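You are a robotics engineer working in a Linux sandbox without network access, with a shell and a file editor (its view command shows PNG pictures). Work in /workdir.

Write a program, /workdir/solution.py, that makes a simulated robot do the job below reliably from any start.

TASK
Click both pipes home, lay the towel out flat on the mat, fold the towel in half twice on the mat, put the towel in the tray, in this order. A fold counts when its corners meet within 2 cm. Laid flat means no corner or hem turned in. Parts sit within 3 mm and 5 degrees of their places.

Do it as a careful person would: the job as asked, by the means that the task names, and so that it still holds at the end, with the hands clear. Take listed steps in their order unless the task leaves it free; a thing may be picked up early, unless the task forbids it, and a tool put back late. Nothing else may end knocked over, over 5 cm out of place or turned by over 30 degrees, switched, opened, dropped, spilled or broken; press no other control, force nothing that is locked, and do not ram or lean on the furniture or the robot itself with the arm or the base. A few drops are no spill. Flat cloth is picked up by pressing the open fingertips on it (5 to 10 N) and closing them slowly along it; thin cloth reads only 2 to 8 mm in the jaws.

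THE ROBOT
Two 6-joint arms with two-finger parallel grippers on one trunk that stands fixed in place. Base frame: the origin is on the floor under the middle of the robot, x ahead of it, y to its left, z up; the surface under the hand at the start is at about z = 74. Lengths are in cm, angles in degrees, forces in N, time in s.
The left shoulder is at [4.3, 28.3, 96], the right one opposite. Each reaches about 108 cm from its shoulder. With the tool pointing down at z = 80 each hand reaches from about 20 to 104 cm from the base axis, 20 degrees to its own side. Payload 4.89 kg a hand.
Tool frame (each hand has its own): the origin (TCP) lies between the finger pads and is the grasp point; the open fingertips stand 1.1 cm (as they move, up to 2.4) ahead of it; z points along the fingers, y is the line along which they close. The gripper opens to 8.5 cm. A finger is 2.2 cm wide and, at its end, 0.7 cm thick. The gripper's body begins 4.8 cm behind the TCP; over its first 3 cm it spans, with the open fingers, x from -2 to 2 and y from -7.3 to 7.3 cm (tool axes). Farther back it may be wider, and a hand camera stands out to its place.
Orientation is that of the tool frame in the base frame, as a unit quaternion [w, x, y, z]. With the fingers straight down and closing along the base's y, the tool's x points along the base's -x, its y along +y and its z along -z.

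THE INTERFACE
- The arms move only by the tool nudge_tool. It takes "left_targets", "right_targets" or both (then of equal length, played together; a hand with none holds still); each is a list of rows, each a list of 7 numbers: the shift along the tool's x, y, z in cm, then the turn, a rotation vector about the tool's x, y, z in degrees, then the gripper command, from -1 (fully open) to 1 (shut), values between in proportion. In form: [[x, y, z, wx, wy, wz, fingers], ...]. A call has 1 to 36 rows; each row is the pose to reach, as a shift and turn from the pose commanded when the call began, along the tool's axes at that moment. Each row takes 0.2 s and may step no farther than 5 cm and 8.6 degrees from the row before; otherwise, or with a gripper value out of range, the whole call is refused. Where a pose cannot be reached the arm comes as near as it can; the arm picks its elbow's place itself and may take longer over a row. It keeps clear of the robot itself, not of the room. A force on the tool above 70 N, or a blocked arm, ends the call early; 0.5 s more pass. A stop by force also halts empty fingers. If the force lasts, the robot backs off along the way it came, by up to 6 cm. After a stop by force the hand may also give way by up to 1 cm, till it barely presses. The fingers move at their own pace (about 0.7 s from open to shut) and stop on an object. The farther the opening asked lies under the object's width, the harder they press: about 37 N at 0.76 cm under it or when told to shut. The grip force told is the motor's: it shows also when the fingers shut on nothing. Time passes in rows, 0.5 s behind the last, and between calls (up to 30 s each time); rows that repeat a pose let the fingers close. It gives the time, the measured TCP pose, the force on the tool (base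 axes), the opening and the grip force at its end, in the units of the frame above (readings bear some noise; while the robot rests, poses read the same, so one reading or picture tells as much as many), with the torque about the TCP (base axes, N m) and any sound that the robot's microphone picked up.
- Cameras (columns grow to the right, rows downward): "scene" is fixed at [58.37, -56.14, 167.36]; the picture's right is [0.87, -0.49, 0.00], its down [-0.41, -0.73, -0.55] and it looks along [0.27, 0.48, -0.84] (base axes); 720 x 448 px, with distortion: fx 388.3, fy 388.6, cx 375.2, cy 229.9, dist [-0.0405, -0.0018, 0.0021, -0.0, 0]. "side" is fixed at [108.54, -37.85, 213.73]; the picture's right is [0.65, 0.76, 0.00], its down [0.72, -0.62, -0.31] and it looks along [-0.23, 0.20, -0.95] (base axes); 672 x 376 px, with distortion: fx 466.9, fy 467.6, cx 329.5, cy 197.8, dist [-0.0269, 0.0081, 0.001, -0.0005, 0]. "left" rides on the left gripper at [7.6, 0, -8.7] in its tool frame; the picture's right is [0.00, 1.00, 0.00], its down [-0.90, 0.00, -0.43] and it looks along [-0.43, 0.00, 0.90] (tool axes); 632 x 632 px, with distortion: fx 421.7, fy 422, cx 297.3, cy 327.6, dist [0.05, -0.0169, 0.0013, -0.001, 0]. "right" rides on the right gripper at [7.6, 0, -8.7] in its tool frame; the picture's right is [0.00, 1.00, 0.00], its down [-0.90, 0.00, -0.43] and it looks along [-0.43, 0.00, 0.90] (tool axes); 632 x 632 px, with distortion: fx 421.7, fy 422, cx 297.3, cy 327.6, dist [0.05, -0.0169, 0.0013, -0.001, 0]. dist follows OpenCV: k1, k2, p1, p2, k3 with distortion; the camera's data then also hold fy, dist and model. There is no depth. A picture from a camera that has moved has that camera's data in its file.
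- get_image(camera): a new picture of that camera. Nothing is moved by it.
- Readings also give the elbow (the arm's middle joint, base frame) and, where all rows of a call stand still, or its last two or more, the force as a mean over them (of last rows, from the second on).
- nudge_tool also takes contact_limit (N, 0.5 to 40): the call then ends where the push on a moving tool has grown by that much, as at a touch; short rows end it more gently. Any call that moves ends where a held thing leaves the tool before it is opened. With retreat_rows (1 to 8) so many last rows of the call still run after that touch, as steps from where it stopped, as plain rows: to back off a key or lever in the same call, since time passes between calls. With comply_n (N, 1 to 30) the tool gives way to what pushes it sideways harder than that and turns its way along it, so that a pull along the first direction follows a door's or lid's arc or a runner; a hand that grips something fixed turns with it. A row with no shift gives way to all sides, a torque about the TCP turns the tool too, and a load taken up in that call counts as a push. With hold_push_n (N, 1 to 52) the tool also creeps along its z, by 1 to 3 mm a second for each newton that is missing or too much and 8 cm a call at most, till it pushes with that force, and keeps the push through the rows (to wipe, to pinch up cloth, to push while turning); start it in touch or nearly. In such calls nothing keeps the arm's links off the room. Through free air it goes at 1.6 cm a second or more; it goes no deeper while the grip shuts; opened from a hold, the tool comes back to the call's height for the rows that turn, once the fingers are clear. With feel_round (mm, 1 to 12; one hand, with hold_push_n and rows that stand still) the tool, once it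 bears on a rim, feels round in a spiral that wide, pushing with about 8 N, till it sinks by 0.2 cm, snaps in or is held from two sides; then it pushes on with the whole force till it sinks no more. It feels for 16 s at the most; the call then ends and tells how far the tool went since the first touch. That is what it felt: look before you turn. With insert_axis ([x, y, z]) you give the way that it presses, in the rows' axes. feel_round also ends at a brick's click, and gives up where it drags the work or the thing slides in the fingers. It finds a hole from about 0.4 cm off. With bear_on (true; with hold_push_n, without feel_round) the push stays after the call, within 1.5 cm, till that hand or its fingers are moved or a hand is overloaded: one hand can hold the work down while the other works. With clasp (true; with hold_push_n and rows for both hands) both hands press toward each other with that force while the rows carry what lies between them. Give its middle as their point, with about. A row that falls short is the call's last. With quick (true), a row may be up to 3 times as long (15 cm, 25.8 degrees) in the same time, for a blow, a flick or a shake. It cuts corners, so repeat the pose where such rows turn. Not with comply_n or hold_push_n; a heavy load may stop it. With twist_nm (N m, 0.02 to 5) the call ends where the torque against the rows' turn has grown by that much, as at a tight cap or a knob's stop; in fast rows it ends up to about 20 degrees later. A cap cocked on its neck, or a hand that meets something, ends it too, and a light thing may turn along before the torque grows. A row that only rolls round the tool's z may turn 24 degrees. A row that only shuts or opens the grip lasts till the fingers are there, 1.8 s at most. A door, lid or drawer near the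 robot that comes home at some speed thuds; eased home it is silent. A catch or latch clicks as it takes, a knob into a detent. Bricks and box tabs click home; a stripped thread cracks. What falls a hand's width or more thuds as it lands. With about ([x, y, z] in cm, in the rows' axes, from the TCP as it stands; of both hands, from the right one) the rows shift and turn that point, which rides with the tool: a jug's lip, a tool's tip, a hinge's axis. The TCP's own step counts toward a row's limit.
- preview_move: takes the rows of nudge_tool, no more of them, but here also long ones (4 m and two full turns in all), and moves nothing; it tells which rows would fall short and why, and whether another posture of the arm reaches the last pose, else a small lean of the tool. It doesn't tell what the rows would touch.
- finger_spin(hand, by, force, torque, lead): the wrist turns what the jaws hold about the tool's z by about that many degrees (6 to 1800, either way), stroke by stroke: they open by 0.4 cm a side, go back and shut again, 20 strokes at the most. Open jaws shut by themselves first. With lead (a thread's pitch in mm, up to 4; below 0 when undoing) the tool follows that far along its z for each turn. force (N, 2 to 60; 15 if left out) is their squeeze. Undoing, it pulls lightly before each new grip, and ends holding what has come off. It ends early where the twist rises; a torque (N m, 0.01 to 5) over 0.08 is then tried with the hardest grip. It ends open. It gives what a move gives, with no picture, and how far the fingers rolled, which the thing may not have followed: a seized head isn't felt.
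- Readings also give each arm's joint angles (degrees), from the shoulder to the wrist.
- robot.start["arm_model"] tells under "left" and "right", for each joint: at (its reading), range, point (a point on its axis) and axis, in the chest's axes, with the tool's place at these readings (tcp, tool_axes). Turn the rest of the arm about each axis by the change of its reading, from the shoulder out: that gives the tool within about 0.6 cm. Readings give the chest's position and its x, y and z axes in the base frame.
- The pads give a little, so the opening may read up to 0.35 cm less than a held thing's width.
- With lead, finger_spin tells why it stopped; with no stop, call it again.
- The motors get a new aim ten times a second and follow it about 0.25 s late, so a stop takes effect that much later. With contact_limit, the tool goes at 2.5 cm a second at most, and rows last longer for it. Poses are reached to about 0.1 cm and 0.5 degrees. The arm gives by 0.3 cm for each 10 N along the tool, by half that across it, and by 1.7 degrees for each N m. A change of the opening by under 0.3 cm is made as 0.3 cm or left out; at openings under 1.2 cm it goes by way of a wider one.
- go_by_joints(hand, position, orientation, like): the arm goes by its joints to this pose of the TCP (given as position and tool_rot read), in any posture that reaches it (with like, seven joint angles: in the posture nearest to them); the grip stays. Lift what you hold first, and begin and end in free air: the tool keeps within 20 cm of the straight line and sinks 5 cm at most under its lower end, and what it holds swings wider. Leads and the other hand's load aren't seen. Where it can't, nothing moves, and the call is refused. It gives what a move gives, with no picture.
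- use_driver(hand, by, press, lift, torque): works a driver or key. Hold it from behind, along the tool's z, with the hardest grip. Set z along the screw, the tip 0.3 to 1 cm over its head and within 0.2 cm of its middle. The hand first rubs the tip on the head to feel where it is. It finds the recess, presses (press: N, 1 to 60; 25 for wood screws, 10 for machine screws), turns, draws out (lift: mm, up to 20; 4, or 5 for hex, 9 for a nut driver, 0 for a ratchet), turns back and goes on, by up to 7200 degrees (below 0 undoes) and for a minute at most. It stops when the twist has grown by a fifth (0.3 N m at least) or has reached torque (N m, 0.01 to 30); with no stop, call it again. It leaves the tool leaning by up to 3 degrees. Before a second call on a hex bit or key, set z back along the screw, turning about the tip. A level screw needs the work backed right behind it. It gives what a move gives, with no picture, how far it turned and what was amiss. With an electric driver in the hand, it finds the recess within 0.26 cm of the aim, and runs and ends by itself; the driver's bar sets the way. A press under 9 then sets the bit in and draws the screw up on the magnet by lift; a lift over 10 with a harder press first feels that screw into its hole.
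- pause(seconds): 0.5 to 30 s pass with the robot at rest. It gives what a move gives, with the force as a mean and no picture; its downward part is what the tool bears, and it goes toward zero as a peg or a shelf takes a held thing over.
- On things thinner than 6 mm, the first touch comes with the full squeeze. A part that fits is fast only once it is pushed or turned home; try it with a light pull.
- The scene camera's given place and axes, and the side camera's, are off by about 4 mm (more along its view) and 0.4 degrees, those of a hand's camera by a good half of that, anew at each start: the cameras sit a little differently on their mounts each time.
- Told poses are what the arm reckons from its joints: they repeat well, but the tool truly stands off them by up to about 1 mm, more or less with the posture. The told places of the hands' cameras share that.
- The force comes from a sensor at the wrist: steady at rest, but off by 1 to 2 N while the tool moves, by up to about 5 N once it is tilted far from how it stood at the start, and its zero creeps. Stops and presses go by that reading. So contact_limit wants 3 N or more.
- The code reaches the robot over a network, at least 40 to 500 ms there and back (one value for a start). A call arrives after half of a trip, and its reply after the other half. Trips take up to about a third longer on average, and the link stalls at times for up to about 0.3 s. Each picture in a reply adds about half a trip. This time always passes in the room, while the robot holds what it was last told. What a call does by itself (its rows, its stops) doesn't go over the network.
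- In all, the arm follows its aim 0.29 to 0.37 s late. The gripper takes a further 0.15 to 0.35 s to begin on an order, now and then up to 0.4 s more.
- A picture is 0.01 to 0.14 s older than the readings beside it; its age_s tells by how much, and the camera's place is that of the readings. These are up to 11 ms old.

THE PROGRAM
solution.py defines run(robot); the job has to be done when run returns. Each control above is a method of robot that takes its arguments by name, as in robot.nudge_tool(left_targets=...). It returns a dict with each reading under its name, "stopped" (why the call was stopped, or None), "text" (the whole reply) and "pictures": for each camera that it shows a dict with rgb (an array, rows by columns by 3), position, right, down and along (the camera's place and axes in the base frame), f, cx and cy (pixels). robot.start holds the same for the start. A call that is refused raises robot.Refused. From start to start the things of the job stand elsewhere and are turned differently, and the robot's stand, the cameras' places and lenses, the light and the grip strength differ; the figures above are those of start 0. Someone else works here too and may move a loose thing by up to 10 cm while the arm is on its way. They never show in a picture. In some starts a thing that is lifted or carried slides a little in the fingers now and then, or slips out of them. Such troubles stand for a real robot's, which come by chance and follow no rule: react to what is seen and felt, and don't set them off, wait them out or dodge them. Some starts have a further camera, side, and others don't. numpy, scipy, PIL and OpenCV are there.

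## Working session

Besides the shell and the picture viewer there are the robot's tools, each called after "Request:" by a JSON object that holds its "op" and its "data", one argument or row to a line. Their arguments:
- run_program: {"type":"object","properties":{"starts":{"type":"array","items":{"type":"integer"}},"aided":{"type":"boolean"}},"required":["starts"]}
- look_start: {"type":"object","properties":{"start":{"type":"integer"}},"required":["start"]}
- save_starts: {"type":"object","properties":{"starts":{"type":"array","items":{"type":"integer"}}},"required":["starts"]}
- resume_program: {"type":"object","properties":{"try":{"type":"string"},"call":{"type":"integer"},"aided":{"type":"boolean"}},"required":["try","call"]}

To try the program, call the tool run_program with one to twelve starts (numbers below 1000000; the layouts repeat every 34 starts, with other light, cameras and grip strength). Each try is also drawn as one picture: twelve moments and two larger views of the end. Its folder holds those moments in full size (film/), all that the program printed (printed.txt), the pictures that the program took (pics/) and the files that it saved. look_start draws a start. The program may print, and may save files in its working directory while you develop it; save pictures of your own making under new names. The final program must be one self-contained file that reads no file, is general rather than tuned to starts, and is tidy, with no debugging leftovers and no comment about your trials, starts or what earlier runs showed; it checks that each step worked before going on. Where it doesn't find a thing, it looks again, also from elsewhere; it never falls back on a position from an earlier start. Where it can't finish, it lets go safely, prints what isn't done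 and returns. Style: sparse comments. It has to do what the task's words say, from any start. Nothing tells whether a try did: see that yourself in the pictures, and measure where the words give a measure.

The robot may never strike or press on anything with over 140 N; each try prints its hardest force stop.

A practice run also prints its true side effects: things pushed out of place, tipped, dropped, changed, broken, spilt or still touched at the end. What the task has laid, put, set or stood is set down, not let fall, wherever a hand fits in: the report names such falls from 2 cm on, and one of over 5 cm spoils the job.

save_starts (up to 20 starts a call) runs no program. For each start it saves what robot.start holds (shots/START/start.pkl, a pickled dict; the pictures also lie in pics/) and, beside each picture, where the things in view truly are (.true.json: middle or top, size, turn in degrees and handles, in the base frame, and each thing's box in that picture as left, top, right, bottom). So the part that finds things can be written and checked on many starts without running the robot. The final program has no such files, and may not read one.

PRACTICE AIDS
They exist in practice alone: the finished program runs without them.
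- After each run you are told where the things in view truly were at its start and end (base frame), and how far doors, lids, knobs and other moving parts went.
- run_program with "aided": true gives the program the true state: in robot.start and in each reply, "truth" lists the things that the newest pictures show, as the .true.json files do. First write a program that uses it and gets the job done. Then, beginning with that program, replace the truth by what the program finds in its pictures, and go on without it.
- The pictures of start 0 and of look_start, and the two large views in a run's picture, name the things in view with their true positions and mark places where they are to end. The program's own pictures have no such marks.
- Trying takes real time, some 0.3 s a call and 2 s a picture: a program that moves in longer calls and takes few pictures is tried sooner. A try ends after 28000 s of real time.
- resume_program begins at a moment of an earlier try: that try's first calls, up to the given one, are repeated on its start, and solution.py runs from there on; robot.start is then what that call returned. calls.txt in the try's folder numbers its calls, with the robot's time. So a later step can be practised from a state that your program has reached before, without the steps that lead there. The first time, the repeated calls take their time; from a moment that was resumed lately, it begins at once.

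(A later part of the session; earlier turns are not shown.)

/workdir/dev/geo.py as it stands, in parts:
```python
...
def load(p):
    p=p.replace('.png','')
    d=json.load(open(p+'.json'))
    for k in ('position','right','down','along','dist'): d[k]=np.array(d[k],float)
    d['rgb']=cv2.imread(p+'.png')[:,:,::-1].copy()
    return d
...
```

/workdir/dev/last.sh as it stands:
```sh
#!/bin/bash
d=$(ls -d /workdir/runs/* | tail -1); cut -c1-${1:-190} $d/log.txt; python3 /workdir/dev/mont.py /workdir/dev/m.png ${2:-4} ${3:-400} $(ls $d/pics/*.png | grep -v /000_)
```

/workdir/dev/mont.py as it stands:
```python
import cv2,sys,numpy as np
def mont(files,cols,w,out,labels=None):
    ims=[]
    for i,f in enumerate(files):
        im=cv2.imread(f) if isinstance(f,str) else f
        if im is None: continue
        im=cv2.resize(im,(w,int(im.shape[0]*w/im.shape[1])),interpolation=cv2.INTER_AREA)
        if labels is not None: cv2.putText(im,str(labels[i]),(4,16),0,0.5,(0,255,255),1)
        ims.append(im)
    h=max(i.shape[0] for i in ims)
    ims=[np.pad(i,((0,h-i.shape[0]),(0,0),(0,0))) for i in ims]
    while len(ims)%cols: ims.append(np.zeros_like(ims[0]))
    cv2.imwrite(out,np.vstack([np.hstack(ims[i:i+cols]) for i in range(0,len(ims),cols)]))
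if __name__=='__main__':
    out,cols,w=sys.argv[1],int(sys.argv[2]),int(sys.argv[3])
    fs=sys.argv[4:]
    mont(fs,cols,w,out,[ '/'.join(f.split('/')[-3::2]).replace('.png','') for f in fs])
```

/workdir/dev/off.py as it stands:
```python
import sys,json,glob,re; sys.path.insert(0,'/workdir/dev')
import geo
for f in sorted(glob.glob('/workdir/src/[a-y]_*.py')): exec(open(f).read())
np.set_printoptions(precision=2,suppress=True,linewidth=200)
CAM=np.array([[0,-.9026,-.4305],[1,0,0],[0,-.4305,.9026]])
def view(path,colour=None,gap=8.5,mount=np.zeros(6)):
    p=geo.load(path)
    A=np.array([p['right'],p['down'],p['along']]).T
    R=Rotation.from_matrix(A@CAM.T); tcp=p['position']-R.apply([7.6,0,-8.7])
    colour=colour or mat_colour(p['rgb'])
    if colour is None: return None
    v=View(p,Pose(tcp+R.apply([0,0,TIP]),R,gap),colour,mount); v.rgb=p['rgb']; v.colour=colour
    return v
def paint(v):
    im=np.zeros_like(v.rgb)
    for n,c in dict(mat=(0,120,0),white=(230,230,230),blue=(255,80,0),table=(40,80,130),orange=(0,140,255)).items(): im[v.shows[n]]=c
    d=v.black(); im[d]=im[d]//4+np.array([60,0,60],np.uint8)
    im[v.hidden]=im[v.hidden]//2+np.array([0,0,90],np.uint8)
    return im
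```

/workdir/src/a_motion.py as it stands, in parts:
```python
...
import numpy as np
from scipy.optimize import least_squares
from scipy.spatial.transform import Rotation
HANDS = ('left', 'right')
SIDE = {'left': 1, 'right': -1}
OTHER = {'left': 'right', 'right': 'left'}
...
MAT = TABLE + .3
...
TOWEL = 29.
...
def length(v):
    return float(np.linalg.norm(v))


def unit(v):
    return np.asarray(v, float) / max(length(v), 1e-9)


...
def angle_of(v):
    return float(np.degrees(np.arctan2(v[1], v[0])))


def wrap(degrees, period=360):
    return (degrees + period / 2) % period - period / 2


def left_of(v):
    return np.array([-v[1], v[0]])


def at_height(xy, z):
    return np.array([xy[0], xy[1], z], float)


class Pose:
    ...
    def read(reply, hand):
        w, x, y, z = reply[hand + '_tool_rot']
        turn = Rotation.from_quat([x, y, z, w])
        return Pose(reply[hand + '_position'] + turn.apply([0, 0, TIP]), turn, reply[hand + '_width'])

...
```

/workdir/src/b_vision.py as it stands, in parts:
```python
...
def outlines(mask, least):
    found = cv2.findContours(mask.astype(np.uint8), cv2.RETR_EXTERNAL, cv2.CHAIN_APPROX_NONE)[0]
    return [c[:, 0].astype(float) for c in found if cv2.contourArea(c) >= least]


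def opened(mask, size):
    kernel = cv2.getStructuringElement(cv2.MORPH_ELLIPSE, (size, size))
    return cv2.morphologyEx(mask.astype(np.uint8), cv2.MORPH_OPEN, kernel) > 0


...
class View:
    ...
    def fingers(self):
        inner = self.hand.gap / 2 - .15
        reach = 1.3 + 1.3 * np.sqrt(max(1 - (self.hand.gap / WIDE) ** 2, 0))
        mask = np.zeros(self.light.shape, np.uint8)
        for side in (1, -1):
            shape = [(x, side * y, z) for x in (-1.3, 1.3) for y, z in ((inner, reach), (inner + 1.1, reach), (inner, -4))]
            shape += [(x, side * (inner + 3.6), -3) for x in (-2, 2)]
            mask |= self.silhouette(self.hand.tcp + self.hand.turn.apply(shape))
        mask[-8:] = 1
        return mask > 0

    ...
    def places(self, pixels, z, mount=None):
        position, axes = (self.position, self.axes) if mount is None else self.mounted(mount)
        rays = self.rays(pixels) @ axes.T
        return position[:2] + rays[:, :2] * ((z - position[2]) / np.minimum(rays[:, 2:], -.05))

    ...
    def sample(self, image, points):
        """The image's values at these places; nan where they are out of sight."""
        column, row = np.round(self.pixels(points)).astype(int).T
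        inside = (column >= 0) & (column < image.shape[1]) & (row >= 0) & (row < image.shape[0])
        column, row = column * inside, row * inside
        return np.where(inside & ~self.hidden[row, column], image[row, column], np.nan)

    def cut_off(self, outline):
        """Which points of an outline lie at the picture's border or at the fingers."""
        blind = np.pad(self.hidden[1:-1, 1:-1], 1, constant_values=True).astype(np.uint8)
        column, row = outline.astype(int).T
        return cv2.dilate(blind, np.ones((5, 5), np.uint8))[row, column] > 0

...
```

```bash
cd /workdir; for d in runs/028_*; do echo $d; grep -v "towel" $d/log.txt | cut -c1-170; done
```

```text
runs/028_start3
survey [[86.68, -27.76], [86.66, -37.61]] [[96.99, -27.09], [95.86, -33.93]] []
      TRUTH 7.1 leaflet ([111.8, -33.5, 87.3], 0, -91.0)
mount [ 0.07  0.1   0.04 -0.09 -0.11 -0.06]
 pipe [ 96.99 -27.09] [ 97.34 -27.16]
gripped t 23.4 | r [97.43, -27.19, 76.85] F[-0.4, 0.1, 0.5] w2.16  
lifted t 25.7 | r [97.44, -27.19, 82.31] F[0.6, -0.1, 0.0] w2.16  
      TRUTH 27.8 overflow pipe ([89.8, -27.8, 82.1], 1, 170.0)
 socket [ 86.68 -27.76] [ 86.99 -27.85]
      TRUTH 30.7 overflow pipe ([87.0, -27.9, 78.7], 1, 170.0)
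over t 30.7 | r [87.07, -27.83, 78.92] F[-0.3, 0.0, 0.5] w2.16  
touch t 33.9 | r [87.09, -27.86, 76.8] F[0.4, 0.3, 1.4] w2.16  stopped in row 7 (right hand): the force on the tool changed by as much as was asked; the commanded pose no
   HEARD 36.0 snap
pushed t 36.0 | r [87.11, -27.83, 76.69] F[-3.5, -0.1, 15.3] w2.16 snap 
      TRUTH 44.3 overflow pipe ([87.1, -27.9, 76.4], 0, 170.0) ; tray ([76.1, -32.9, 75.4], 0, -90.0)
survey [[86.88, -37.78]] [[96.04, -33.98]] [[87.07, -27.95]]
 pipe [ 96.04 -33.98] [ 96.18 -34.02]
gripped t 55.7 | r [96.2, -34.06, 76.82] F[-0.1, -0.4, 0.4] w2.16  
lifted t 57.9 | r [96.22, -34.05, 82.32] F[0.2, -0.4, -0.5] w2.16  
      TRUTH 59.9 overflow pipe ([89.9, -37.9, 82.1], 0, 170.0)
 socket [ 86.88 -37.78] [ 87.02 -37.97]
      TRUTH 62.8 overflow pipe ([87.1, -38.1, 78.7], 0, 170.0)
over t 62.8 | r [87.06, -37.99, 78.92] F[-0.3, 0.1, 0.8] w2.16  
touch t 66.1 | r [87.09, -37.92, 76.78] F[0.1, -0.8, 1.7] w2.16  stopped in row 7 (right hand): the force on the tool changed by as much as was asked; the commanded pose 
   HEARD 68.2 snap
pushed t 68.2 | r [87.09, -37.93, 76.67] F[-4.6, 1.4, 14.2] w2.16 snap 
      TRUTH 77.0 overflow pipe ([87.2, -28.0, 76.4], 0, 170.0) ; overflow pipe ([87.1, -38.0, 76.4], 0, 170.0) ; wet tray ([73.3, -32.9, 74.4], None, -90.0) ; tray ([76.2
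survey [] [] [[87.24, -28.03], [87.16, -37.96]]
runs/028_start4
survey [[86.84, -27.75], [86.75, -37.62]] [[94.45, -25.7], [94.19, -32.67]] []
      TRUTH 5.7 leaflet ([113.4, -19.0, 87.3], 0, -82.0)
mount [ 0.11  0.04 -0.05  0.04  0.02 -0.  ]
 pipe [ 94.45 -25.7 ] [ 94.53 -25.64]
gripped t 21.7 | r [94.51, -25.61, 76.74] F[0.2, -0.5, 0.2] w2.19  
lifted t 23.9 | r [94.52, -25.62, 82.19] F[-0.2, -0.1, -0.3] w2.19  
      TRUTH 25.8 overflow pipe ([89.8, -27.7, 82.1], 0, 178.0)
 socket [ 86.84 -27.75] [ 86.93 -27.7 ]
      TRUTH 28.7 overflow pipe ([87.0, -27.7, 78.7], 0, 178.0)
over t 28.7 | r [86.89, -27.73, 78.84] F[-0.1, -0.6, 0.2] w2.19  
touch t 32.0 | r [86.93, -27.68, 76.7] F[-0.2, -0.6, 0.9] w2.19  stopped in row 7 (right hand): the force on the tool changed by as much as was asked; the commanded pose 
   HEARD 34.0 snap
pushed t 34.0 | r [86.94, -27.7, 76.57] F[-4.1, -1.4, 15.4] w2.19 snap 
      TRUTH 42.5 overflow pipe ([87.0, -27.7, 76.4], 0, 178.0) ; wet tray ([73.2, -32.8, 74.4], None, -90.0) ; tray ([76.0, -32.7, 75.4], 0, -90.0)
survey [[86.81, -37.38]] [[94.21, -32.55]] [[86.99, -27.53]]
 pipe [ 94.21 -32.55] [ 94.31 -32.62]
gripped t 52.1 | r [94.3, -32.59, 76.66] F[-0.3, -0.3, 0.2] w2.19  
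lifted t 54.4 | r [94.32, -32.59, 82.22] F[0.1, -0.5, -0.2] w2.19  
      TRUTH 56.4 overflow pipe ([89.9, -37.4, 82.1], 2, 178.0) ; pipe holder ([94.5, -29.1, 74.8], 0, -92.0)
 socket [ 86.81 -37.38] [ 86.94 -37.57]
      TRUTH 60.8 overflow pipe ([86.9, -37.6, 78.8], 2, 179.0)
over t 60.8 | r [86.87, -37.62, 78.79] F[0.1, 0.0, 0.3] w2.19  
touch t 64.2 | r [86.98, -37.56, 76.59] F[0.0, -0.5, 1.1] w2.19  stopped in row 7 (right hand): the force on the tool changed by as much as was asked; the commanded pose 
   HEARD 66.2 snap
pushed t 66.2 | r [86.98, -37.55, 76.47] F[-4.5, -0.1, 15.4] w2.19 snap 
      TRUTH 75.1 overflow pipe ([87.0, -27.6, 76.4], 0, 178.0) ; overflow pipe ([87.1, -37.6, 76.4], 0, 179.0) ; wet tray ([73.2, -32.7, 74.4], None, -90.0) ; tray ([76.0
survey [] [] [[86.99, -27.39], [86.99, -37.32]]
runs/028_start5
survey [[86.71, -27.82], [86.71, -37.65]] [[94.46, -26.81], [94.0, -33.68]] []
      TRUTH 6.9 leaflet ([112.9, -26.2, 87.3], 0, -95.0)
mount [ 0.04  0.07 -0.06 -0.06  0.1   0.04]
 pipe [ 94.46 -26.81] [ 94.76 -26.74]
gripped t 21.8 | r [94.7, -26.75, 76.7] F[-0.3, 0.4, 0.3] w2.2  
lifted t 23.9 | r [94.7, -26.76, 82.18] F[0.0, 0.2, -0.7] w2.2  
      TRUTH 25.7 overflow pipe ([89.7, -27.8, 82.0], 0, 176.0)
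 socket [ 86.71 -27.82] [ 86.97 -27.8 ]
      TRUTH 28.2 overflow pipe ([87.0, -27.8, 78.7], 0, 176.0)
over t 28.2 | r [86.84, -27.78, 78.78] F[0.2, 0.0, 0.2] w2.2  
touch t 31.2 | r [86.87, -27.84, 76.67] F[-0.5, 0.2, 0.6] w2.2  stopped in row 7 (right hand): the force on the tool changed by as much as was asked; the commanded pose n
   HEARD 33.1 snap
pushed t 33.1 | r [86.87, -27.85, 76.56] F[-5.0, -0.5, 14.9] w2.2 snap 
      TRUTH 41.0 overflow pipe ([87.0, -27.8, 76.4], 0, 176.0)
survey [[86.85, -37.6]] [[94.14, -33.64]] [[87.01, -27.76]]
 pipe [ 94.14 -33.64] [ 94.29 -33.78]
gripped t 51.9 | r [94.33, -33.75, 76.67] F[-0.2, 0.0, -0.1] w2.2  
lifted t 54.1 | r [94.29, -33.76, 82.18] F[-0.1, 0.3, -0.7] w2.2  
      TRUTH 55.9 overflow pipe ([89.9, -37.5, 82.1], 0, 172.0)
 socket [ 86.85 -37.6 ] [ 86.98 -37.81]
      TRUTH 58.6 overflow pipe ([87.1, -37.7, 78.7], 0, 172.0)
over t 58.6 | r [87.01, -37.76, 78.74] F[-0.6, 0.0, 0.1] w2.15  
touch t 61.5 | r [87.04, -37.78, 76.64] F[-0.3, 0.2, 1.1] w2.15  stopped in row 7 (right hand): the force on the tool changed by as much as was asked; the commanded pose 
   HEARD 63.5 snap
pushed t 63.5 | r [87.01, -37.8, 76.52] F[-4.9, 0.1, 15.0] w2.15 snap 
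      TRUTH 72.1 overflow pipe ([87.1, -37.8, 76.4], 0, 172.0)
survey [] [] [[87.02, -27.72], [87.01, -37.61]]
runs/028_start6
survey [[86.61, -27.73], [86.59, -37.63]] [[95.19, -23.74], [94.57, -30.66]] []
mount [ 0.    0.07  0.04 -0.14 -0.02 -0.01]
 pipe [ 95.19 -23.74] [ 95.56 -23.77]
gripped t 22.1 | r [95.54, -23.74, 76.72] F[0.6, -0.1, -0.2] w2.21  
lifted t 24.1 | r [95.57, -23.74, 82.23] F[-0.2, 0.2, -0.2] w2.21  
      TRUTH 25.7 overflow pipe ([89.5, -27.8, 82.1], 0, 171.0)
 socket [ 86.61 -27.73] [ 86.93 -27.76]
      TRUTH 29.1 overflow pipe ([87.0, -27.7, 78.7], 0, 171.0)
over t 29.1 | r [86.97, -27.69, 78.85] F[0.6, -0.6, -0.3] w2.16  
touch t 31.7 | r [86.99, -27.69, 76.68] F[0.0, -0.3, 1.9] w2.16  stopped in row 7 (right hand): the force on the tool changed by as much as was asked; the commanded pose 
   HEARD 33.5 snap
pushed t 33.5 | r [86.98, -27.72, 76.57] F[-4.2, -1.2, 15.3] w2.16 snap 
      TRUTH 40.9 overflow pipe ([87.0, -27.8, 76.4], 0, 171.0)
survey [[86.91, -37.65]] [[94.87, -30.7]] [[87.0, -27.71]]
 pipe [ 94.87 -30.7 ] [ 94.84 -30.71]
gripped t 50.3 | r [94.89, -30.68, 76.71] F[0.4, 0.1, 0.2] w2.21  
lifted t 52.3 | r [94.88, -30.68, 82.23] F[0.3, 0.0, -0.6] w2.21  
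      TRUTH 54.2 overflow pipe ([90.0, -37.7, 82.0], 0, 174.0)
 socket [ 86.91 -37.65] [ 86.89 -37.72]
      TRUTH 56.4 overflow pipe ([87.0, -37.8, 78.7], 0, 174.0)
over t 56.4 | r [86.9, -37.72, 78.8] F[0.3, -0.5, 0.6] w2.21  
touch t 58.9 | r [86.92, -37.7, 76.67] F[0.8, -0.2, 1.2] w2.21  stopped in row 7 (right hand): the force on the tool changed by as much as was asked; the commanded pose n
   HEARD 60.8 snap
pushed t 60.8 | r [86.93, -37.73, 76.54] F[-3.8, -0.4, 13.9] w2.21 snap 
      TRUTH 68.3 overflow pipe ([87.0, -37.8, 76.4], 0, 174.0) ; wet tray ([73.2, -32.8, 74.4], None, -90.0)
survey [] [] [[86.95, -27.71], [87.01, -37.65]]
```

```bash
cd /workdir && cat > src/d_shape.py <<'EOF'


# ---------------------------------------------------------------- the towel's outline

SPACING = .1


def fit_line(points):
    dx, dy, x, y = cv2.fitLine(np.float32(points), cv2.DIST_HUBER, .1, .01, .01).ravel().astype(float)
    return np.array([x, y]), np.array([dx, dy])


def crossing(first, second):
    (p, u), (q, v) = first, second
    return p + u * np.linalg.lstsq(np.column_stack([u, -v]), q - p, rcond=None)[0][0]


class Corner:
    """A right angle in the outline. Each edge is keyed by the hand whose grip would have it as the edge between the hands."""

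    def __init__(self, index, at, edge, run, blue):
        self.index, self.at, self.edge, self.run, self.blue = index, at, edge, run, blue


class Shape:
    """The towel's outline on a level plane, counter-clockwise."""

    def __init__(self, view, outline, z):
        self.view, self.z = view, z
        cut = view.cut_off(outline)
        points = view.places(gaussian_filter1d(outline, 1.2, axis=0, mode='wrap'), z)
        if cv2.contourArea(np.float32(points), oriented=True) < 0:
            points, cut = points[::-1], cut[::-1]
        along = np.concatenate([[0], np.cumsum(np.linalg.norm(np.diff(points, axis=0), axis=1))])
        steps = np.arange(0, along[-1], SPACING)
        self.points = np.column_stack([np.interp(steps, along, column) for column in points.T])
        self.cut = np.interp(steps, along, cut) > 0
        self.area = cv2.contourArea(np.float32(self.points))
        self.middle = (self.points.min(0) + self.points.max(0)) / 2
        self.whole = self.cut.mean() < .02

    def stretch(self, index, start, end):
        steps = np.arange(round(start / SPACING), round(end / SPACING), 1 if end > start else -1)
        return self.points[(index + steps) % len(self.points)]

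    def corners(self):
        back, ahead = (np.roll(self.points, k, 0) - self.points for k in (18, -18))
        inner = np.degrees(np.arctan2(ahead[:, 0] * back[:, 1] - ahead[:, 1] * back[:, 0], np.sum(ahead * back, 1))) % 360
        sharpest = (inner == minimum_filter1d(inner, 31, mode='wrap')) & (inner < 125)
        found = []
        for index in np.flatnonzero(sharpest & ~maximum_filter1d(self.cut, 31, mode='wrap')):
            lines = {hand: fit_line(self.stretch(index, .4 * SIDE[hand], 2.6 * SIDE[hand])) for hand in HANDS}
            at = crossing(*lines.values())
            edge = {hand: way * np.sign((point - at) @ way) for hand, (point, way) in lines.items()}
            if abs(edge['left'] @ edge['right']) > .42 or length(at - self.points[index]) > .55:
                continue
            run, blue = {}, {}
            for hand, way in edge.items():
                onward = self.stretch(index, 0, TOWEL * SIDE[hand]) - at
                bend = np.abs((onward[15:] - onward[:-15]) @ left_of(way)) > .6
                run[hand] = SPACING * (15 + (np.argmax(bend) if bend.any() else len(bend)))
                hem = [at_height(at + d * way + inward * edge[OTHER[hand]], self.z)
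                       for d in np.arange(1, 2.6, .2) for inward in (.15, .3)]
                blue[hand] = np.mean(np.nan_to_num(self.view.sample(self.view.shows['blue'], hem))) > .25
            found.append(Corner(index, at, edge, run, blue))
        return found

    def neighbours(self):
        """Pairs of corners that seem to share a hem, the likeliest first."""
        corners, ranked = self.corners(), []
        for left in corners:
            for right in corners:
                between = [c for c in corners if 0 < (c.index - left.index) % len(self.points) < (right.index - left.index) % len(self.points)]
                hem = (right.index - left.index) % len(self.points) * SPACING
                if length(left.at - right.at) < 9 or hem > 1.25 * TOWEL:
                    continue
                skew = sum(abs(c.edge['left'] @ c.edge['right']) for c in (left, right))
                shown = sum(min(run, 6) for c in (left, right) for run in c.run.values())
                rank = min(hem, 2 * TOWEL - hem) + shown - 20 * skew - 8 * len(between) - 12 * (left.blue['left'] != right.blue['right'])
                ranked.append((rank, {'left': left, 'right': right}))
        return [pair for _, pair in sorted(ranked, key=lambda item: -item[0])]

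    def quad(self):
        """The corners of the four-sided figure that fits best, counter-clockwise from the near left."""
        corners = cv2.boxPoints(cv2.minAreaRect(np.float32(self.points))).astype(float)
        corners = corners[np.argsort([wrap(angle_of(c - corners.mean(0)) - 270) for c in corners])]
        for _ in range(3):
            lines = []
            for start, end in zip(corners, np.roll(corners, -1, 0)):
                way, offsets = unit(end - start), self.points - start
                near = (np.abs(offsets @ left_of(way)) < 2.5) & (np.abs(offsets @ way / length(end - start) - .5) < .42)
                lines.append(fit_line(self.points[near]) if near.sum() > 20 else (start, way))
            corners = np.array([crossing(lines[i - 1], lines[i]) for i in range(4)])
        return corners

    def strays(self, quad):
        """How far the outline falls short of the figure, and how far it stands out of it."""
        figure = np.float32(quad)
        outside = max(-cv2.pointPolygonTest(figure, tuple(map(float, p)), True) for p in self.points[::3])
        border = np.vstack([np.linspace(a, b, 30) for a, b in zip(quad, np.roll(quad, -1, 0))])
        short = max(-cv2.pointPolygonTest(np.float32(self.points), tuple(map(float, p)), True) for p in border)
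        return short, outside


def sides_of(quad):
    return np.linalg.norm(np.roll(quad, -1, 0) - quad, axis=1)


def find_towel(view, z):
    """The largest white thing with blue lines that lies on the table."""
    cloth = (view.shows['white'] | view.shows['blue']) & ~view.hidden
    lines = opened(view.shows['blue'], 2) & ~view.hidden
    best = None
    for outline in outlines(opened(cloth, 5), 1500):
        inside = cv2.drawContours(np.zeros(cloth.shape, np.uint8), [outline.astype(np.int32)], 0, 1, -1) > 0
        shape = Shape(view, outline, z)
        checked = lines[inside].mean()
        print('   blob', np.round(shape.middle, 1), round(shape.area), round(checked, 3), round(float(np.median(view.light[inside])), 2), shape.whole)
        if .012 < checked < .35 and 25 < shape.area < 1.3 * TOWEL ** 2 and (best is None or shape.area > best.area):
            best = shape
    return best


def find_mat(view):
    outline = max(outlines(opened(view.shows['mat'] & ~view.hidden, 7), 5000), key=len, default=None)
    if outline is not None:
        middle, size, _ = cv2.minAreaRect(np.float32(view.places(outline, MAT)))
        if min(size) > TOWEL + 4 and view.cut_off(outline).mean() < .15:
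            return np.array(middle)
EOF
sed -i 's/^from scipy.optimize import least_squares/from scipy.ndimage import gaussian_filter1d, maximum_filter1d, minimum_filter1d\nfrom scipy.optimize import least_squares/' src/a_motion.py
cat > /tmp/t.py <<'EOF'
exec(open('/workdir/dev/off.py').read())
from mont import mont
_p=print
def print(*a): pass
ims=[]
for s in range(34):
    v=view(f'shots/{s}/pics/000_left.png')
    if v is None: _p(s,'nocolour'); continue
    sh=find_towel(v,74.2)
    if sh is None: _p(s,'none'); continue
    if not sh.whole: continue
    cs=sh.corners(); nb=sh.neighbours()
    _p(s,[(c.at.round(1).tolist(),round(angle_of(c.edge['left'])),round(angle_of(c.edge['right'])),[round(float(r),1) for r in c.run.values()],[int(b) for b in c.blue.values()]) for c in cs],[[cs.index(min(cs,key=lambda c:length(c.at-p[h].at))) for h in HANDS] for p in nb])
    if len(ims)<4: ims+=[paint(v)]
for f in sorted(glob.glob('runs/023_start*/pics/*_left.png')):
    p=geo.load(f)
    if p['position'][2]<118 or '000_' in f: continue
    v=view(f); sh=find_towel(v,74.5); q=sh.quad()
    _p(f[5:],find_mat(v),q.round(1).tolist(),sides_of(q),np.round([length(q[0]-q[2]),length(q[1]-q[3])],1),np.round(sh.strays(q),1),round(sh.area))
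    if len(ims)<8: ims+=[paint(v)]
mont(ims,4,470,'dev/m.png')
EOF
python3 /tmp/t.py; grep -A1 survey runs/023_start[01]/log.txt | grep TOWEL | cut -c1-180
```

```text
0 none
1 none
2 none
3 none
4 none
5 none
6 none
7 none
8 none
9 none
10 none
11 none
12 none
13 nocolour
14 none
15 none
16 none
17 none
18 none
19 none
20 none
21 none
22 none
23 none
24 none
25 none
26 none
27 none
28 none
29 none
30 none
31 none
32 none
33 none
runs/023_start0/log.txt-      TOWEL [[93.6, 17.6, 74.8], [93.7, -11.1, 74.4], [64.7, -12.9, 74.4], [64.6, 16.4, 74.5]] top 75.0 open 0.98 D [28.7, 29.1, 29.3, 29.0, 42.0, 40.0]
runs/023_start0/log.txt-      TOWEL [[92.5, 7.8, 75.4], [72.1, -12.4, 74.7], [71.1, -13.2, 74.7], [91.8, 7.5, 74.8]] top 75.5 open 0.51 D [28.7, 1.3, 29.3, 1.0, 30.0, 28.0]
runs/023_start0/log.txt-      TOWEL [[82.8, -5.2, 74.5], [81.6, -4.0, 74.4], [79.9, -1.1, 74.4], [84.7, -0.9, 75.2]] top 76.8 open 0.28 D [1.7, 3.4, 4.9, 4.8, 5.0, 4.5]
runs/023_start1/log.txt-      TOWEL [[92.4, 17.3, 74.7], [93.8, -10.8, 74.5], [64.8, -14.7, 74.4], [63.1, 14.7, 74.4]] top 75.5 open 0.98 D [28.1, 29.3, 29.4, 29.4, 42.3, 39.9]
runs/023_start1/log.txt-      TOWEL [[92.4, 7.8, 75.2], [72.1, -12.4, 74.9], [71.0, -13.4, 74.8], [91.8, 7.4, 74.6]] top 75.4 open 0.51 D [28.6, 1.5, 29.4, 0.9, 30.1, 27.9]
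runs/023_start1/log.txt-      TOWEL [[82.7, -5.7, 74.4], [76.7, -4.1, 74.4], [75.6, 0.8, 74.4], [83.0, 1.0, 74.9]] top 78.4 open 0.28 D [6.2, 5.0, 7.4, 6.7, 9.6, 8.1]Traceback (most recent call last):
  File "/tmp/t.py", line 18, in <module>
    v=view(f); sh=find_towel(v,74.5); q=sh.quad()
                                        ^^^^^^^
AttributeError: 'NoneType' object has no attribute 'quad'
```

View /workdir/dev/m.png

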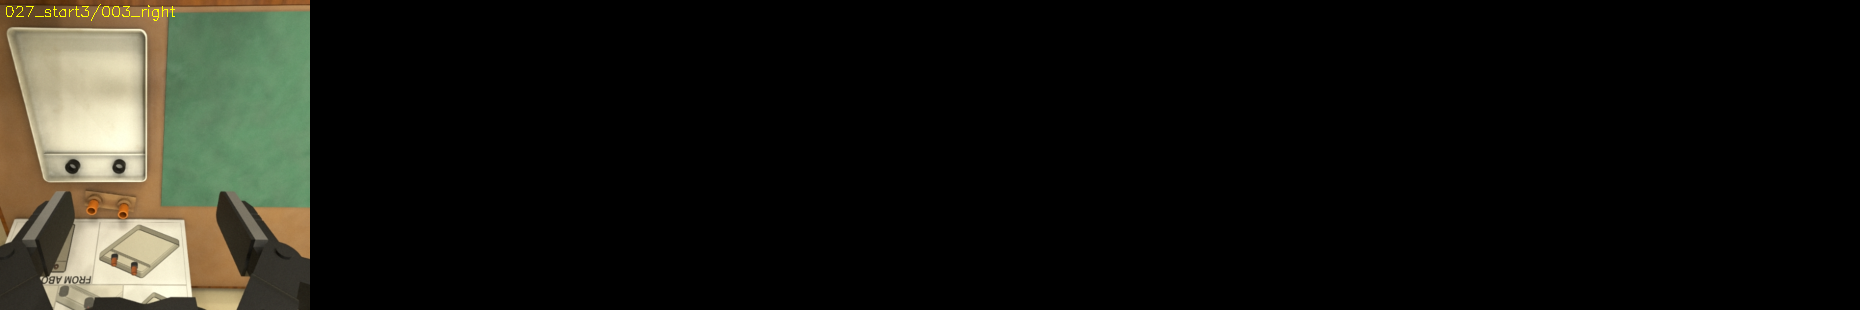

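```bash
cd /workdir && cat > /tmp/t2.py <<'EOF'
exec(open('/workdir/dev/off.py').read())
from mont import mont
ims=[]
for f in ['shots/0/pics/000_left.png','shots/15/pics/000_left.png','runs/023_start1/pics/054_left.png','runs/023_start0/pics/052_left.png']:
    if not glob.glob(f): f=[g for g in sorted(glob.glob(f[:-13]+'/*_left.png')) if geo.load(g)['position'][2]>118 and '000_' not in g][0]
    v=view(f); find_towel(v,74.2)
    m=cv2.erode((v.shows['white']|v.shows['blue']).astype(np.uint8),np.ones((7,7)))>0; m[390:]=0; m[:60]=0; m[:,:100]=0
    d=v.tint[...,1]-v.tint[...,0]
    print(np.percentile(d[m],[5,25,50,75,85,90,95,99]), v.tint[m&(d>np.percentile(d[m],95))].mean(0))
    ims+=[paint(v),cv2.applyColorMap(np.clip((d+.4)*400,0,255).astype(np.uint8),cv2.COLORMAP_JET)]
mont(ims,4,470,'dev/m.png')
EOF
python3 /tmp/t2.py
```

```text
   blob [75.8 32.8] 277 0.006 1.6 False
   blob [55.8 20.7] 17 0.0 1.0 False
[-0.27 -0.24 -0.23 -0.2  -0.18 -0.15 -0.11 -0.08] [0.32 0.26]
   blob [76.2 32.1] 234 0.004 1.58 False
   blob [49.  21.8] 52 0.0 0.94 False
[-0.43 -0.24 -0.23 -0.22 -0.19 -0.16 -0.13 -0.1 ] [0.34 0.25]
   blob [124.4 -16.4] 918 0.0 1.67 False
   blob [78.6  1.2] 868 0.005 1.8 True
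   blob [ 76.7 -27.9] 196 0.0 1.8 False
[-0.27 -0.26 -0.25 -0.24 -0.2  -0.17 -0.14 -0.11] [0.33 0.23]
   blob [122.5 -11.6] 975 0.0 1.64 False
   blob [79.1  2.1] 863 0.005 1.77 True
   blob [ 76.6 -27.7] 189 0.0 1.73 False
[-0.27 -0.26 -0.24 -0.23 -0.2  -0.17 -0.13 -0.1 ] [0.33 0.24]
```

View /workdir/dev/m.png

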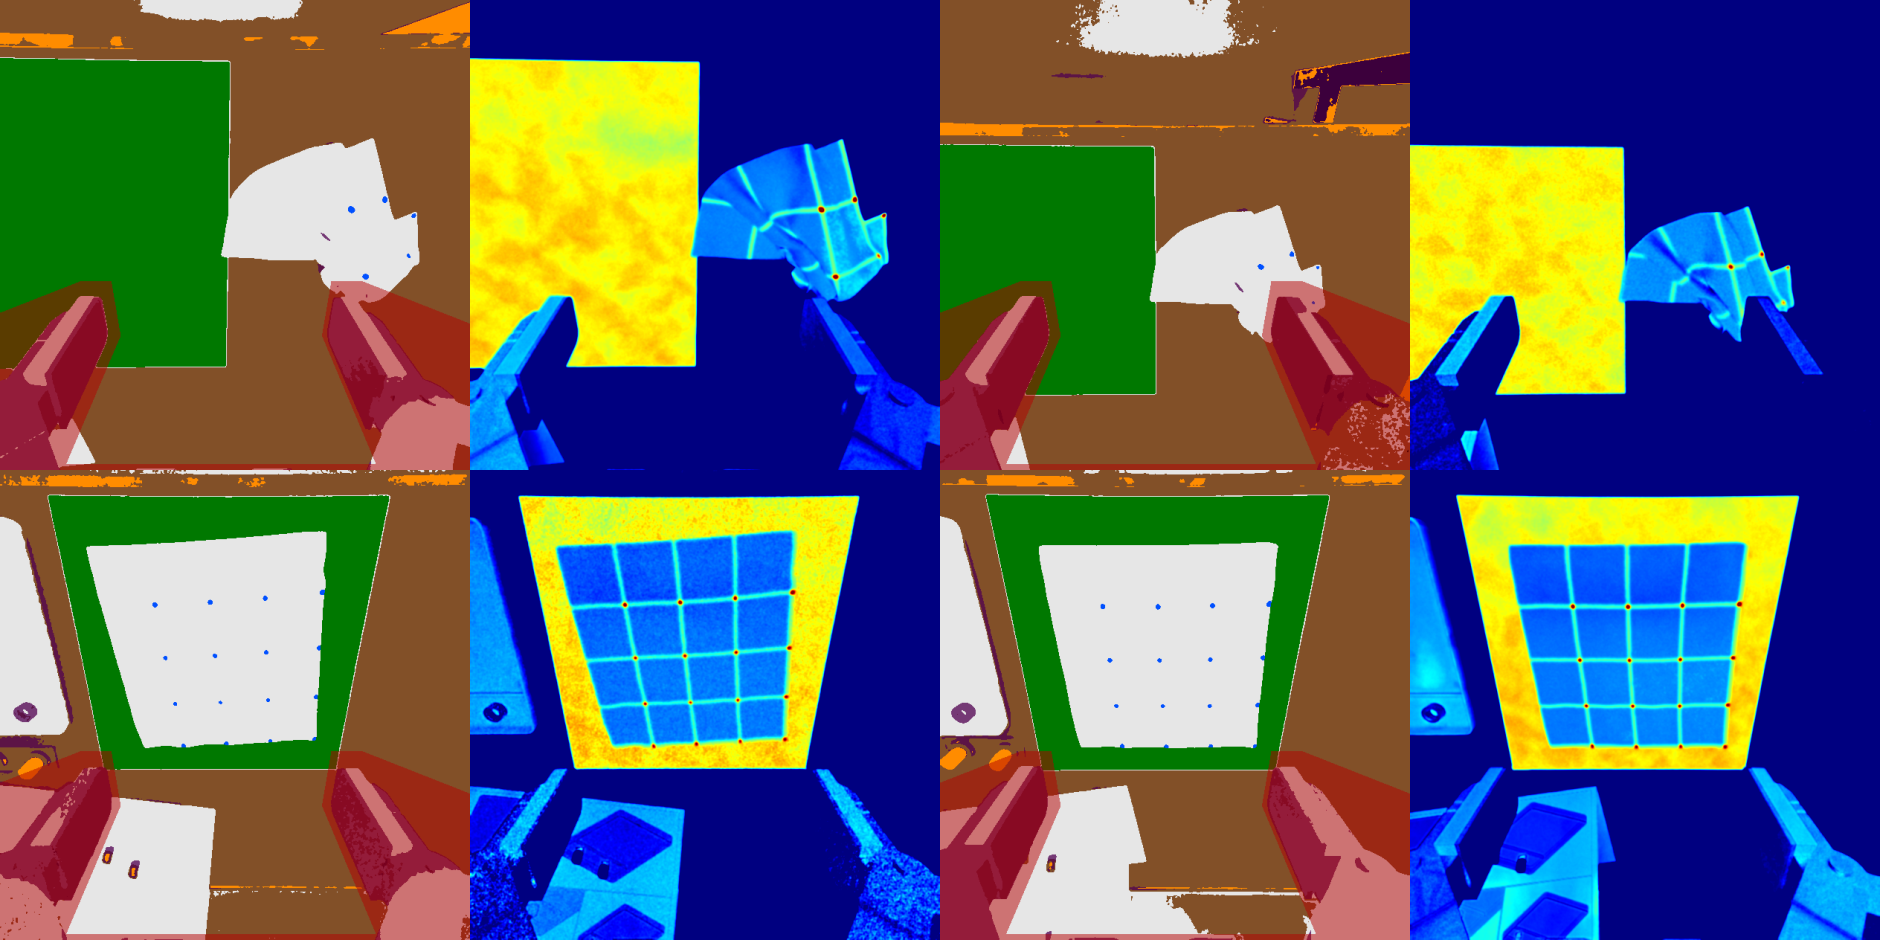

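```bash
cd /workdir && python3 - <<'EOF'
s=open('src/d_shape.py').read()
a=s.index("def find_towel"); b=s.index("def find_mat")
s=s[:a]+'''def find_towel(view, z):
    """The white thing with blue lines that lies within reach."""
    cloth = opened((view.shows['white'] | view.shows['blue']) & ~view.hidden, 5)
    found = []
    for outline in outlines(cv2.erode(cloth.astype(np.uint8), np.ones((3, 3), np.uint8)), 1500):
        shape = Shape(view, outline, z)
        print('   blob', np.round(shape.middle, 1), round(shape.area), round(shape.striped, 3), shape.whole)
        if shape.striped > .01 and 20 < shape.area < 1.3 * TOWEL ** 2 and 55 < shape.middle[0] < 104:
            found.append(shape)
    return max(found, key=lambda shape: shape.area * min(shape.striped, .05), default=None)


'''+s[b:]
s=s.replace('''        cut = view.cut_off(outline)
''','''        inside = cv2.drawContours(np.zeros(view.light.shape, np.uint8), [outline.astype(np.int32)], 0, 1, -1) > 0
        blueness = view.tint[..., 1]
        self.blue = inside & (blueness > np.median(blueness[inside]) + .04)
        ridges = cv2.morphologyEx(blueness, cv2.MORPH_TOPHAT, np.ones((21, 21), np.uint8))
        self.striped = float(opened(self.blue & (ridges > .06), 3)[inside].mean())
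        cut = view.cut_off(outline)
''').replace("self.view.sample(self.view.shows['blue'], hem)","self.view.sample(self.blue, hem)")
open('src/d_shape.py','w').write(s)
s=open('src/b_vision.py').read()
s=s.replace("return cv2.dilate(blind, np.ones((5, 5), np.uint8))","return cv2.dilate(blind, np.ones((7, 7), np.uint8))")
s=s.replace("reach = 1.3 + 1.3 * np.sqrt","reach = 1.2 + 1.3 * np.sqrt").replace("for x in (-1.3, 1.3) for y, z","for x in (-1.2, 1.2) for y, z")
open('src/b_vision.py','w').write(s)
EOF
sed -i 's/    if not sh.whole: continue/    if sh.cut.mean()>.1: continue/; s/def print(\*a): pass/BL=[]\ndef print(*a): BL.append(a)/' /tmp/t.py; echo "_p([(b[1].tolist(),b[2],b[3]) for b in BL[-36:]])" >> /tmp/t.py; python3 /tmp/t.py
```

```text
8 [([80.0, 20.9], 90, 171, [12.1, 9.4], [0, 0]), ([74.4, 42.8], -64, 16, [2.9, 7.1], [1, 1]), ([66.5, 36.3], -68, 25, [3.6, 10.4], [0, 1])] [[2, 0], [1, 2], [1, 0]]
12 [([80.0, 20.9], 88, 171, [12.3, 8.5], [0, 0]), ([74.4, 42.9], -67, 17, [2.9, 7.1], [1, 1]), ([66.4, 36.4], -67, 25, [3.5, 10.4], [0, 1])] [[2, 0], [1, 2], [1, 0]]
13 nocolour
16 [([79.8, 20.9], 90, 170, [12.0, 9.7], [0, 0]), ([80.6, 44.9], -161, -59, [7.1, 9.2], [1, 0]), ([74.2, 43.0], -65, 17, [3.0, 7.1], [1, 1]), ([66.2, 36.4], -68, 25, [3.7, 10.4], [0, 1])] [[0, 1], [3, 0], [2, 3], [1, 3], [0, 2]]
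17 [([79.8, 21.1], 90, 173, [12.0, 9.8], [0, 0]), ([80.5, 45.0], -161, -56, [7.1, 8.9], [1, 0]), ([74.3, 43.1], -67, 16, [3.0, 7.2], [1, 1]), ([66.3, 36.6], -66, 25, [3.6, 10.4], [0, 1])] [[0, 1], [3, 0], [2, 3], [1, 3]]
28 [([80.0, 20.7], 86, 171, [12.3, 9.5], [0, 0]), ([80.7, 44.5], -160, -51, [7.0, 8.7], [1, 0]), ([74.6, 42.5], -65, 17, [2.9, 7.1], [1, 1]), ([66.7, 36.1], -68, 26, [3.6, 10.3], [0, 1])] [[0, 1], [3, 0], [2, 3], [1, 3], [2, 0], [0, 2]]
023_start0/pics/052_left.png [78.91  1.56] [[64.5, 16.2], [64.7, -13.3], [93.4, -11.5], [93.5, 17.1]] [29.5  28.79 28.55 29.04] [40.  41.9] [0.4 0.2] 838
023_start0/pics/073_left.png [78.91  1.52] [[61.2, -3.1], [71.0, -13.6], [92.5, 7.5], [81.9, 17.6]] [14.31 30.13 14.63 29.33] [33.1 33. ] [0.4 0.2] 430
023_start0/pics/093_left.png [79.    1.53] [[68.4, 9.1], [68.1, -5.8], [83.9, -5.1], [83.8, 10.6]] [14.88 15.82 15.65 15.43] [20.9 22.7] [1.1 0.9] 235
023_start1/pics/054_left.png [79.02  1.63] [[63.2, 14.7], [65.0, -14.9], [93.8, -11.3], [92.4, 17.0]] [29.72 28.99 28.33 29.27] [40.1 42.1] [0.6 0.3] 842
023_start1/pics/075_left.png [78.97  1.66] [[61.1, -2.9], [71.1, -13.5], [92.5, 7.7], [81.9, 17.9]] [14.54 30.21 14.7  29.34] [33.2 33.2] [0.2 0.2] 435
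023_start1/pics/095_left.png [79.    1.64] [[68.5, 8.6], [68.3, -5.8], [82.4, -5.6], [84.5, 12.5]] [14.39 14.11 18.21 16.42] [19.9 24.4] [0.9 0.4] 241
023_start2/pics/048_left.png [78.97  1.83] [[63.9, 15.6], [64.2, -13.8], [92.5, -12.2], [92.8, 16.3]] [29.42 28.32 28.56 28.9 ] [39.9 41.5] [0.7 0.6] 826
023_start2/pics/070_left.png [78.98  1.83] [[60.9, -3.0], [70.7, -13.2], [92.2, 7.7], [81.9, 17.8]] [14.2  30.03 14.46 29.58] [33.1 33. ] [0.7 0.3] 427
023_start2/pics/090_left.png [78.95  1.86] [[68.5, 8.3], [68.1, -5.6], [81.6, -5.5], [86.0, 17.5]] [13.89 13.47 23.44 19.79] [19.1 29.2] [3.8 1.7] 273
023_start3/pics/050_left.png [78.96  1.57] [[63.9, 16.3], [64.1, -13.3], [92.4, -12.3], [93.3, 16.2]] [29.61 28.22 28.51 29.37] [40.4 41.4] [1.1 0.5] 833
023_start3/pics/071_left.png [78.95  1.59] [[61.0, -3.2], [71.1, -13.4], [92.4, 7.6], [81.8, 17.7]] [14.32 29.9  14.63 29.56] [33.3 32.9] [0.3 0.5] 431
023_start3/pics/090_left.png [78.9   1.61] [[69.3, 11.0], [67.9, -5.7], [81.8, -5.6], [85.1, 14.1]] [16.75 13.86 20.02 16.12] [20.8 26.2] [1.9 2. ] 266
[([76.9, 2.2], 430, 0.098), ([123.0, -12.2], 948, 0.006), ([76.4, 2.4], 235, 0.137), ([76.5, -27.8], 187, 0.001), ([124.0, -16.4], 898, 0.0), ([78.5, 1.2], 842, 0.124), ([76.5, -27.7], 188, 0.0), ([124.0, -16.5], 897, 0.0), ([76.5, -27.7], 190, 0.0), ([76.8, 2.3], 435, 0.118), ([124.1, -16.4], 891, 0.0), ([76.3, 3.0], 241, 0.143), ([76.5, -27.7], 190, 0.0), ([123.7, -22.9], 273, 0.0), ([78.3, 1.5], 826, 0.117), ([76.6, -27.6], 192, 0.0), ([123.6, -22.8], 270, 0.0), ([76.6, -27.6], 194, 0.0), ([76.8, 2.7], 427, 0.112), ([57.2, 7.0], 9, 0.0), ([123.7, -22.5], 261, 0.0), ([77.4, 5.0], 273, 0.133), ([76.6, -27.4], 185, 0.0), ([135.6, 8.0], 185, 0.0), ([121.8, -22.2], 272, 0.0), ([78.5, 1.7], 833, 0.111), ([76.5, -27.3], 168, 0.0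), ([135.8, 8.1], 132, 0.0), ([122.1, -22.3], 282, 0.0), ([76.5, -27.5], 179, 0.0), ([76.9, 2.3], 431, 0.105), ([57.2, 7.9], 9, 0.0), ([137.7, 8.4], 122, 0.0), ([122.7, -22.6], 294, 0.0), ([77.0, 4.1], 266, 0.134), ([76.5, -27.4], 177, 0.0)]
```

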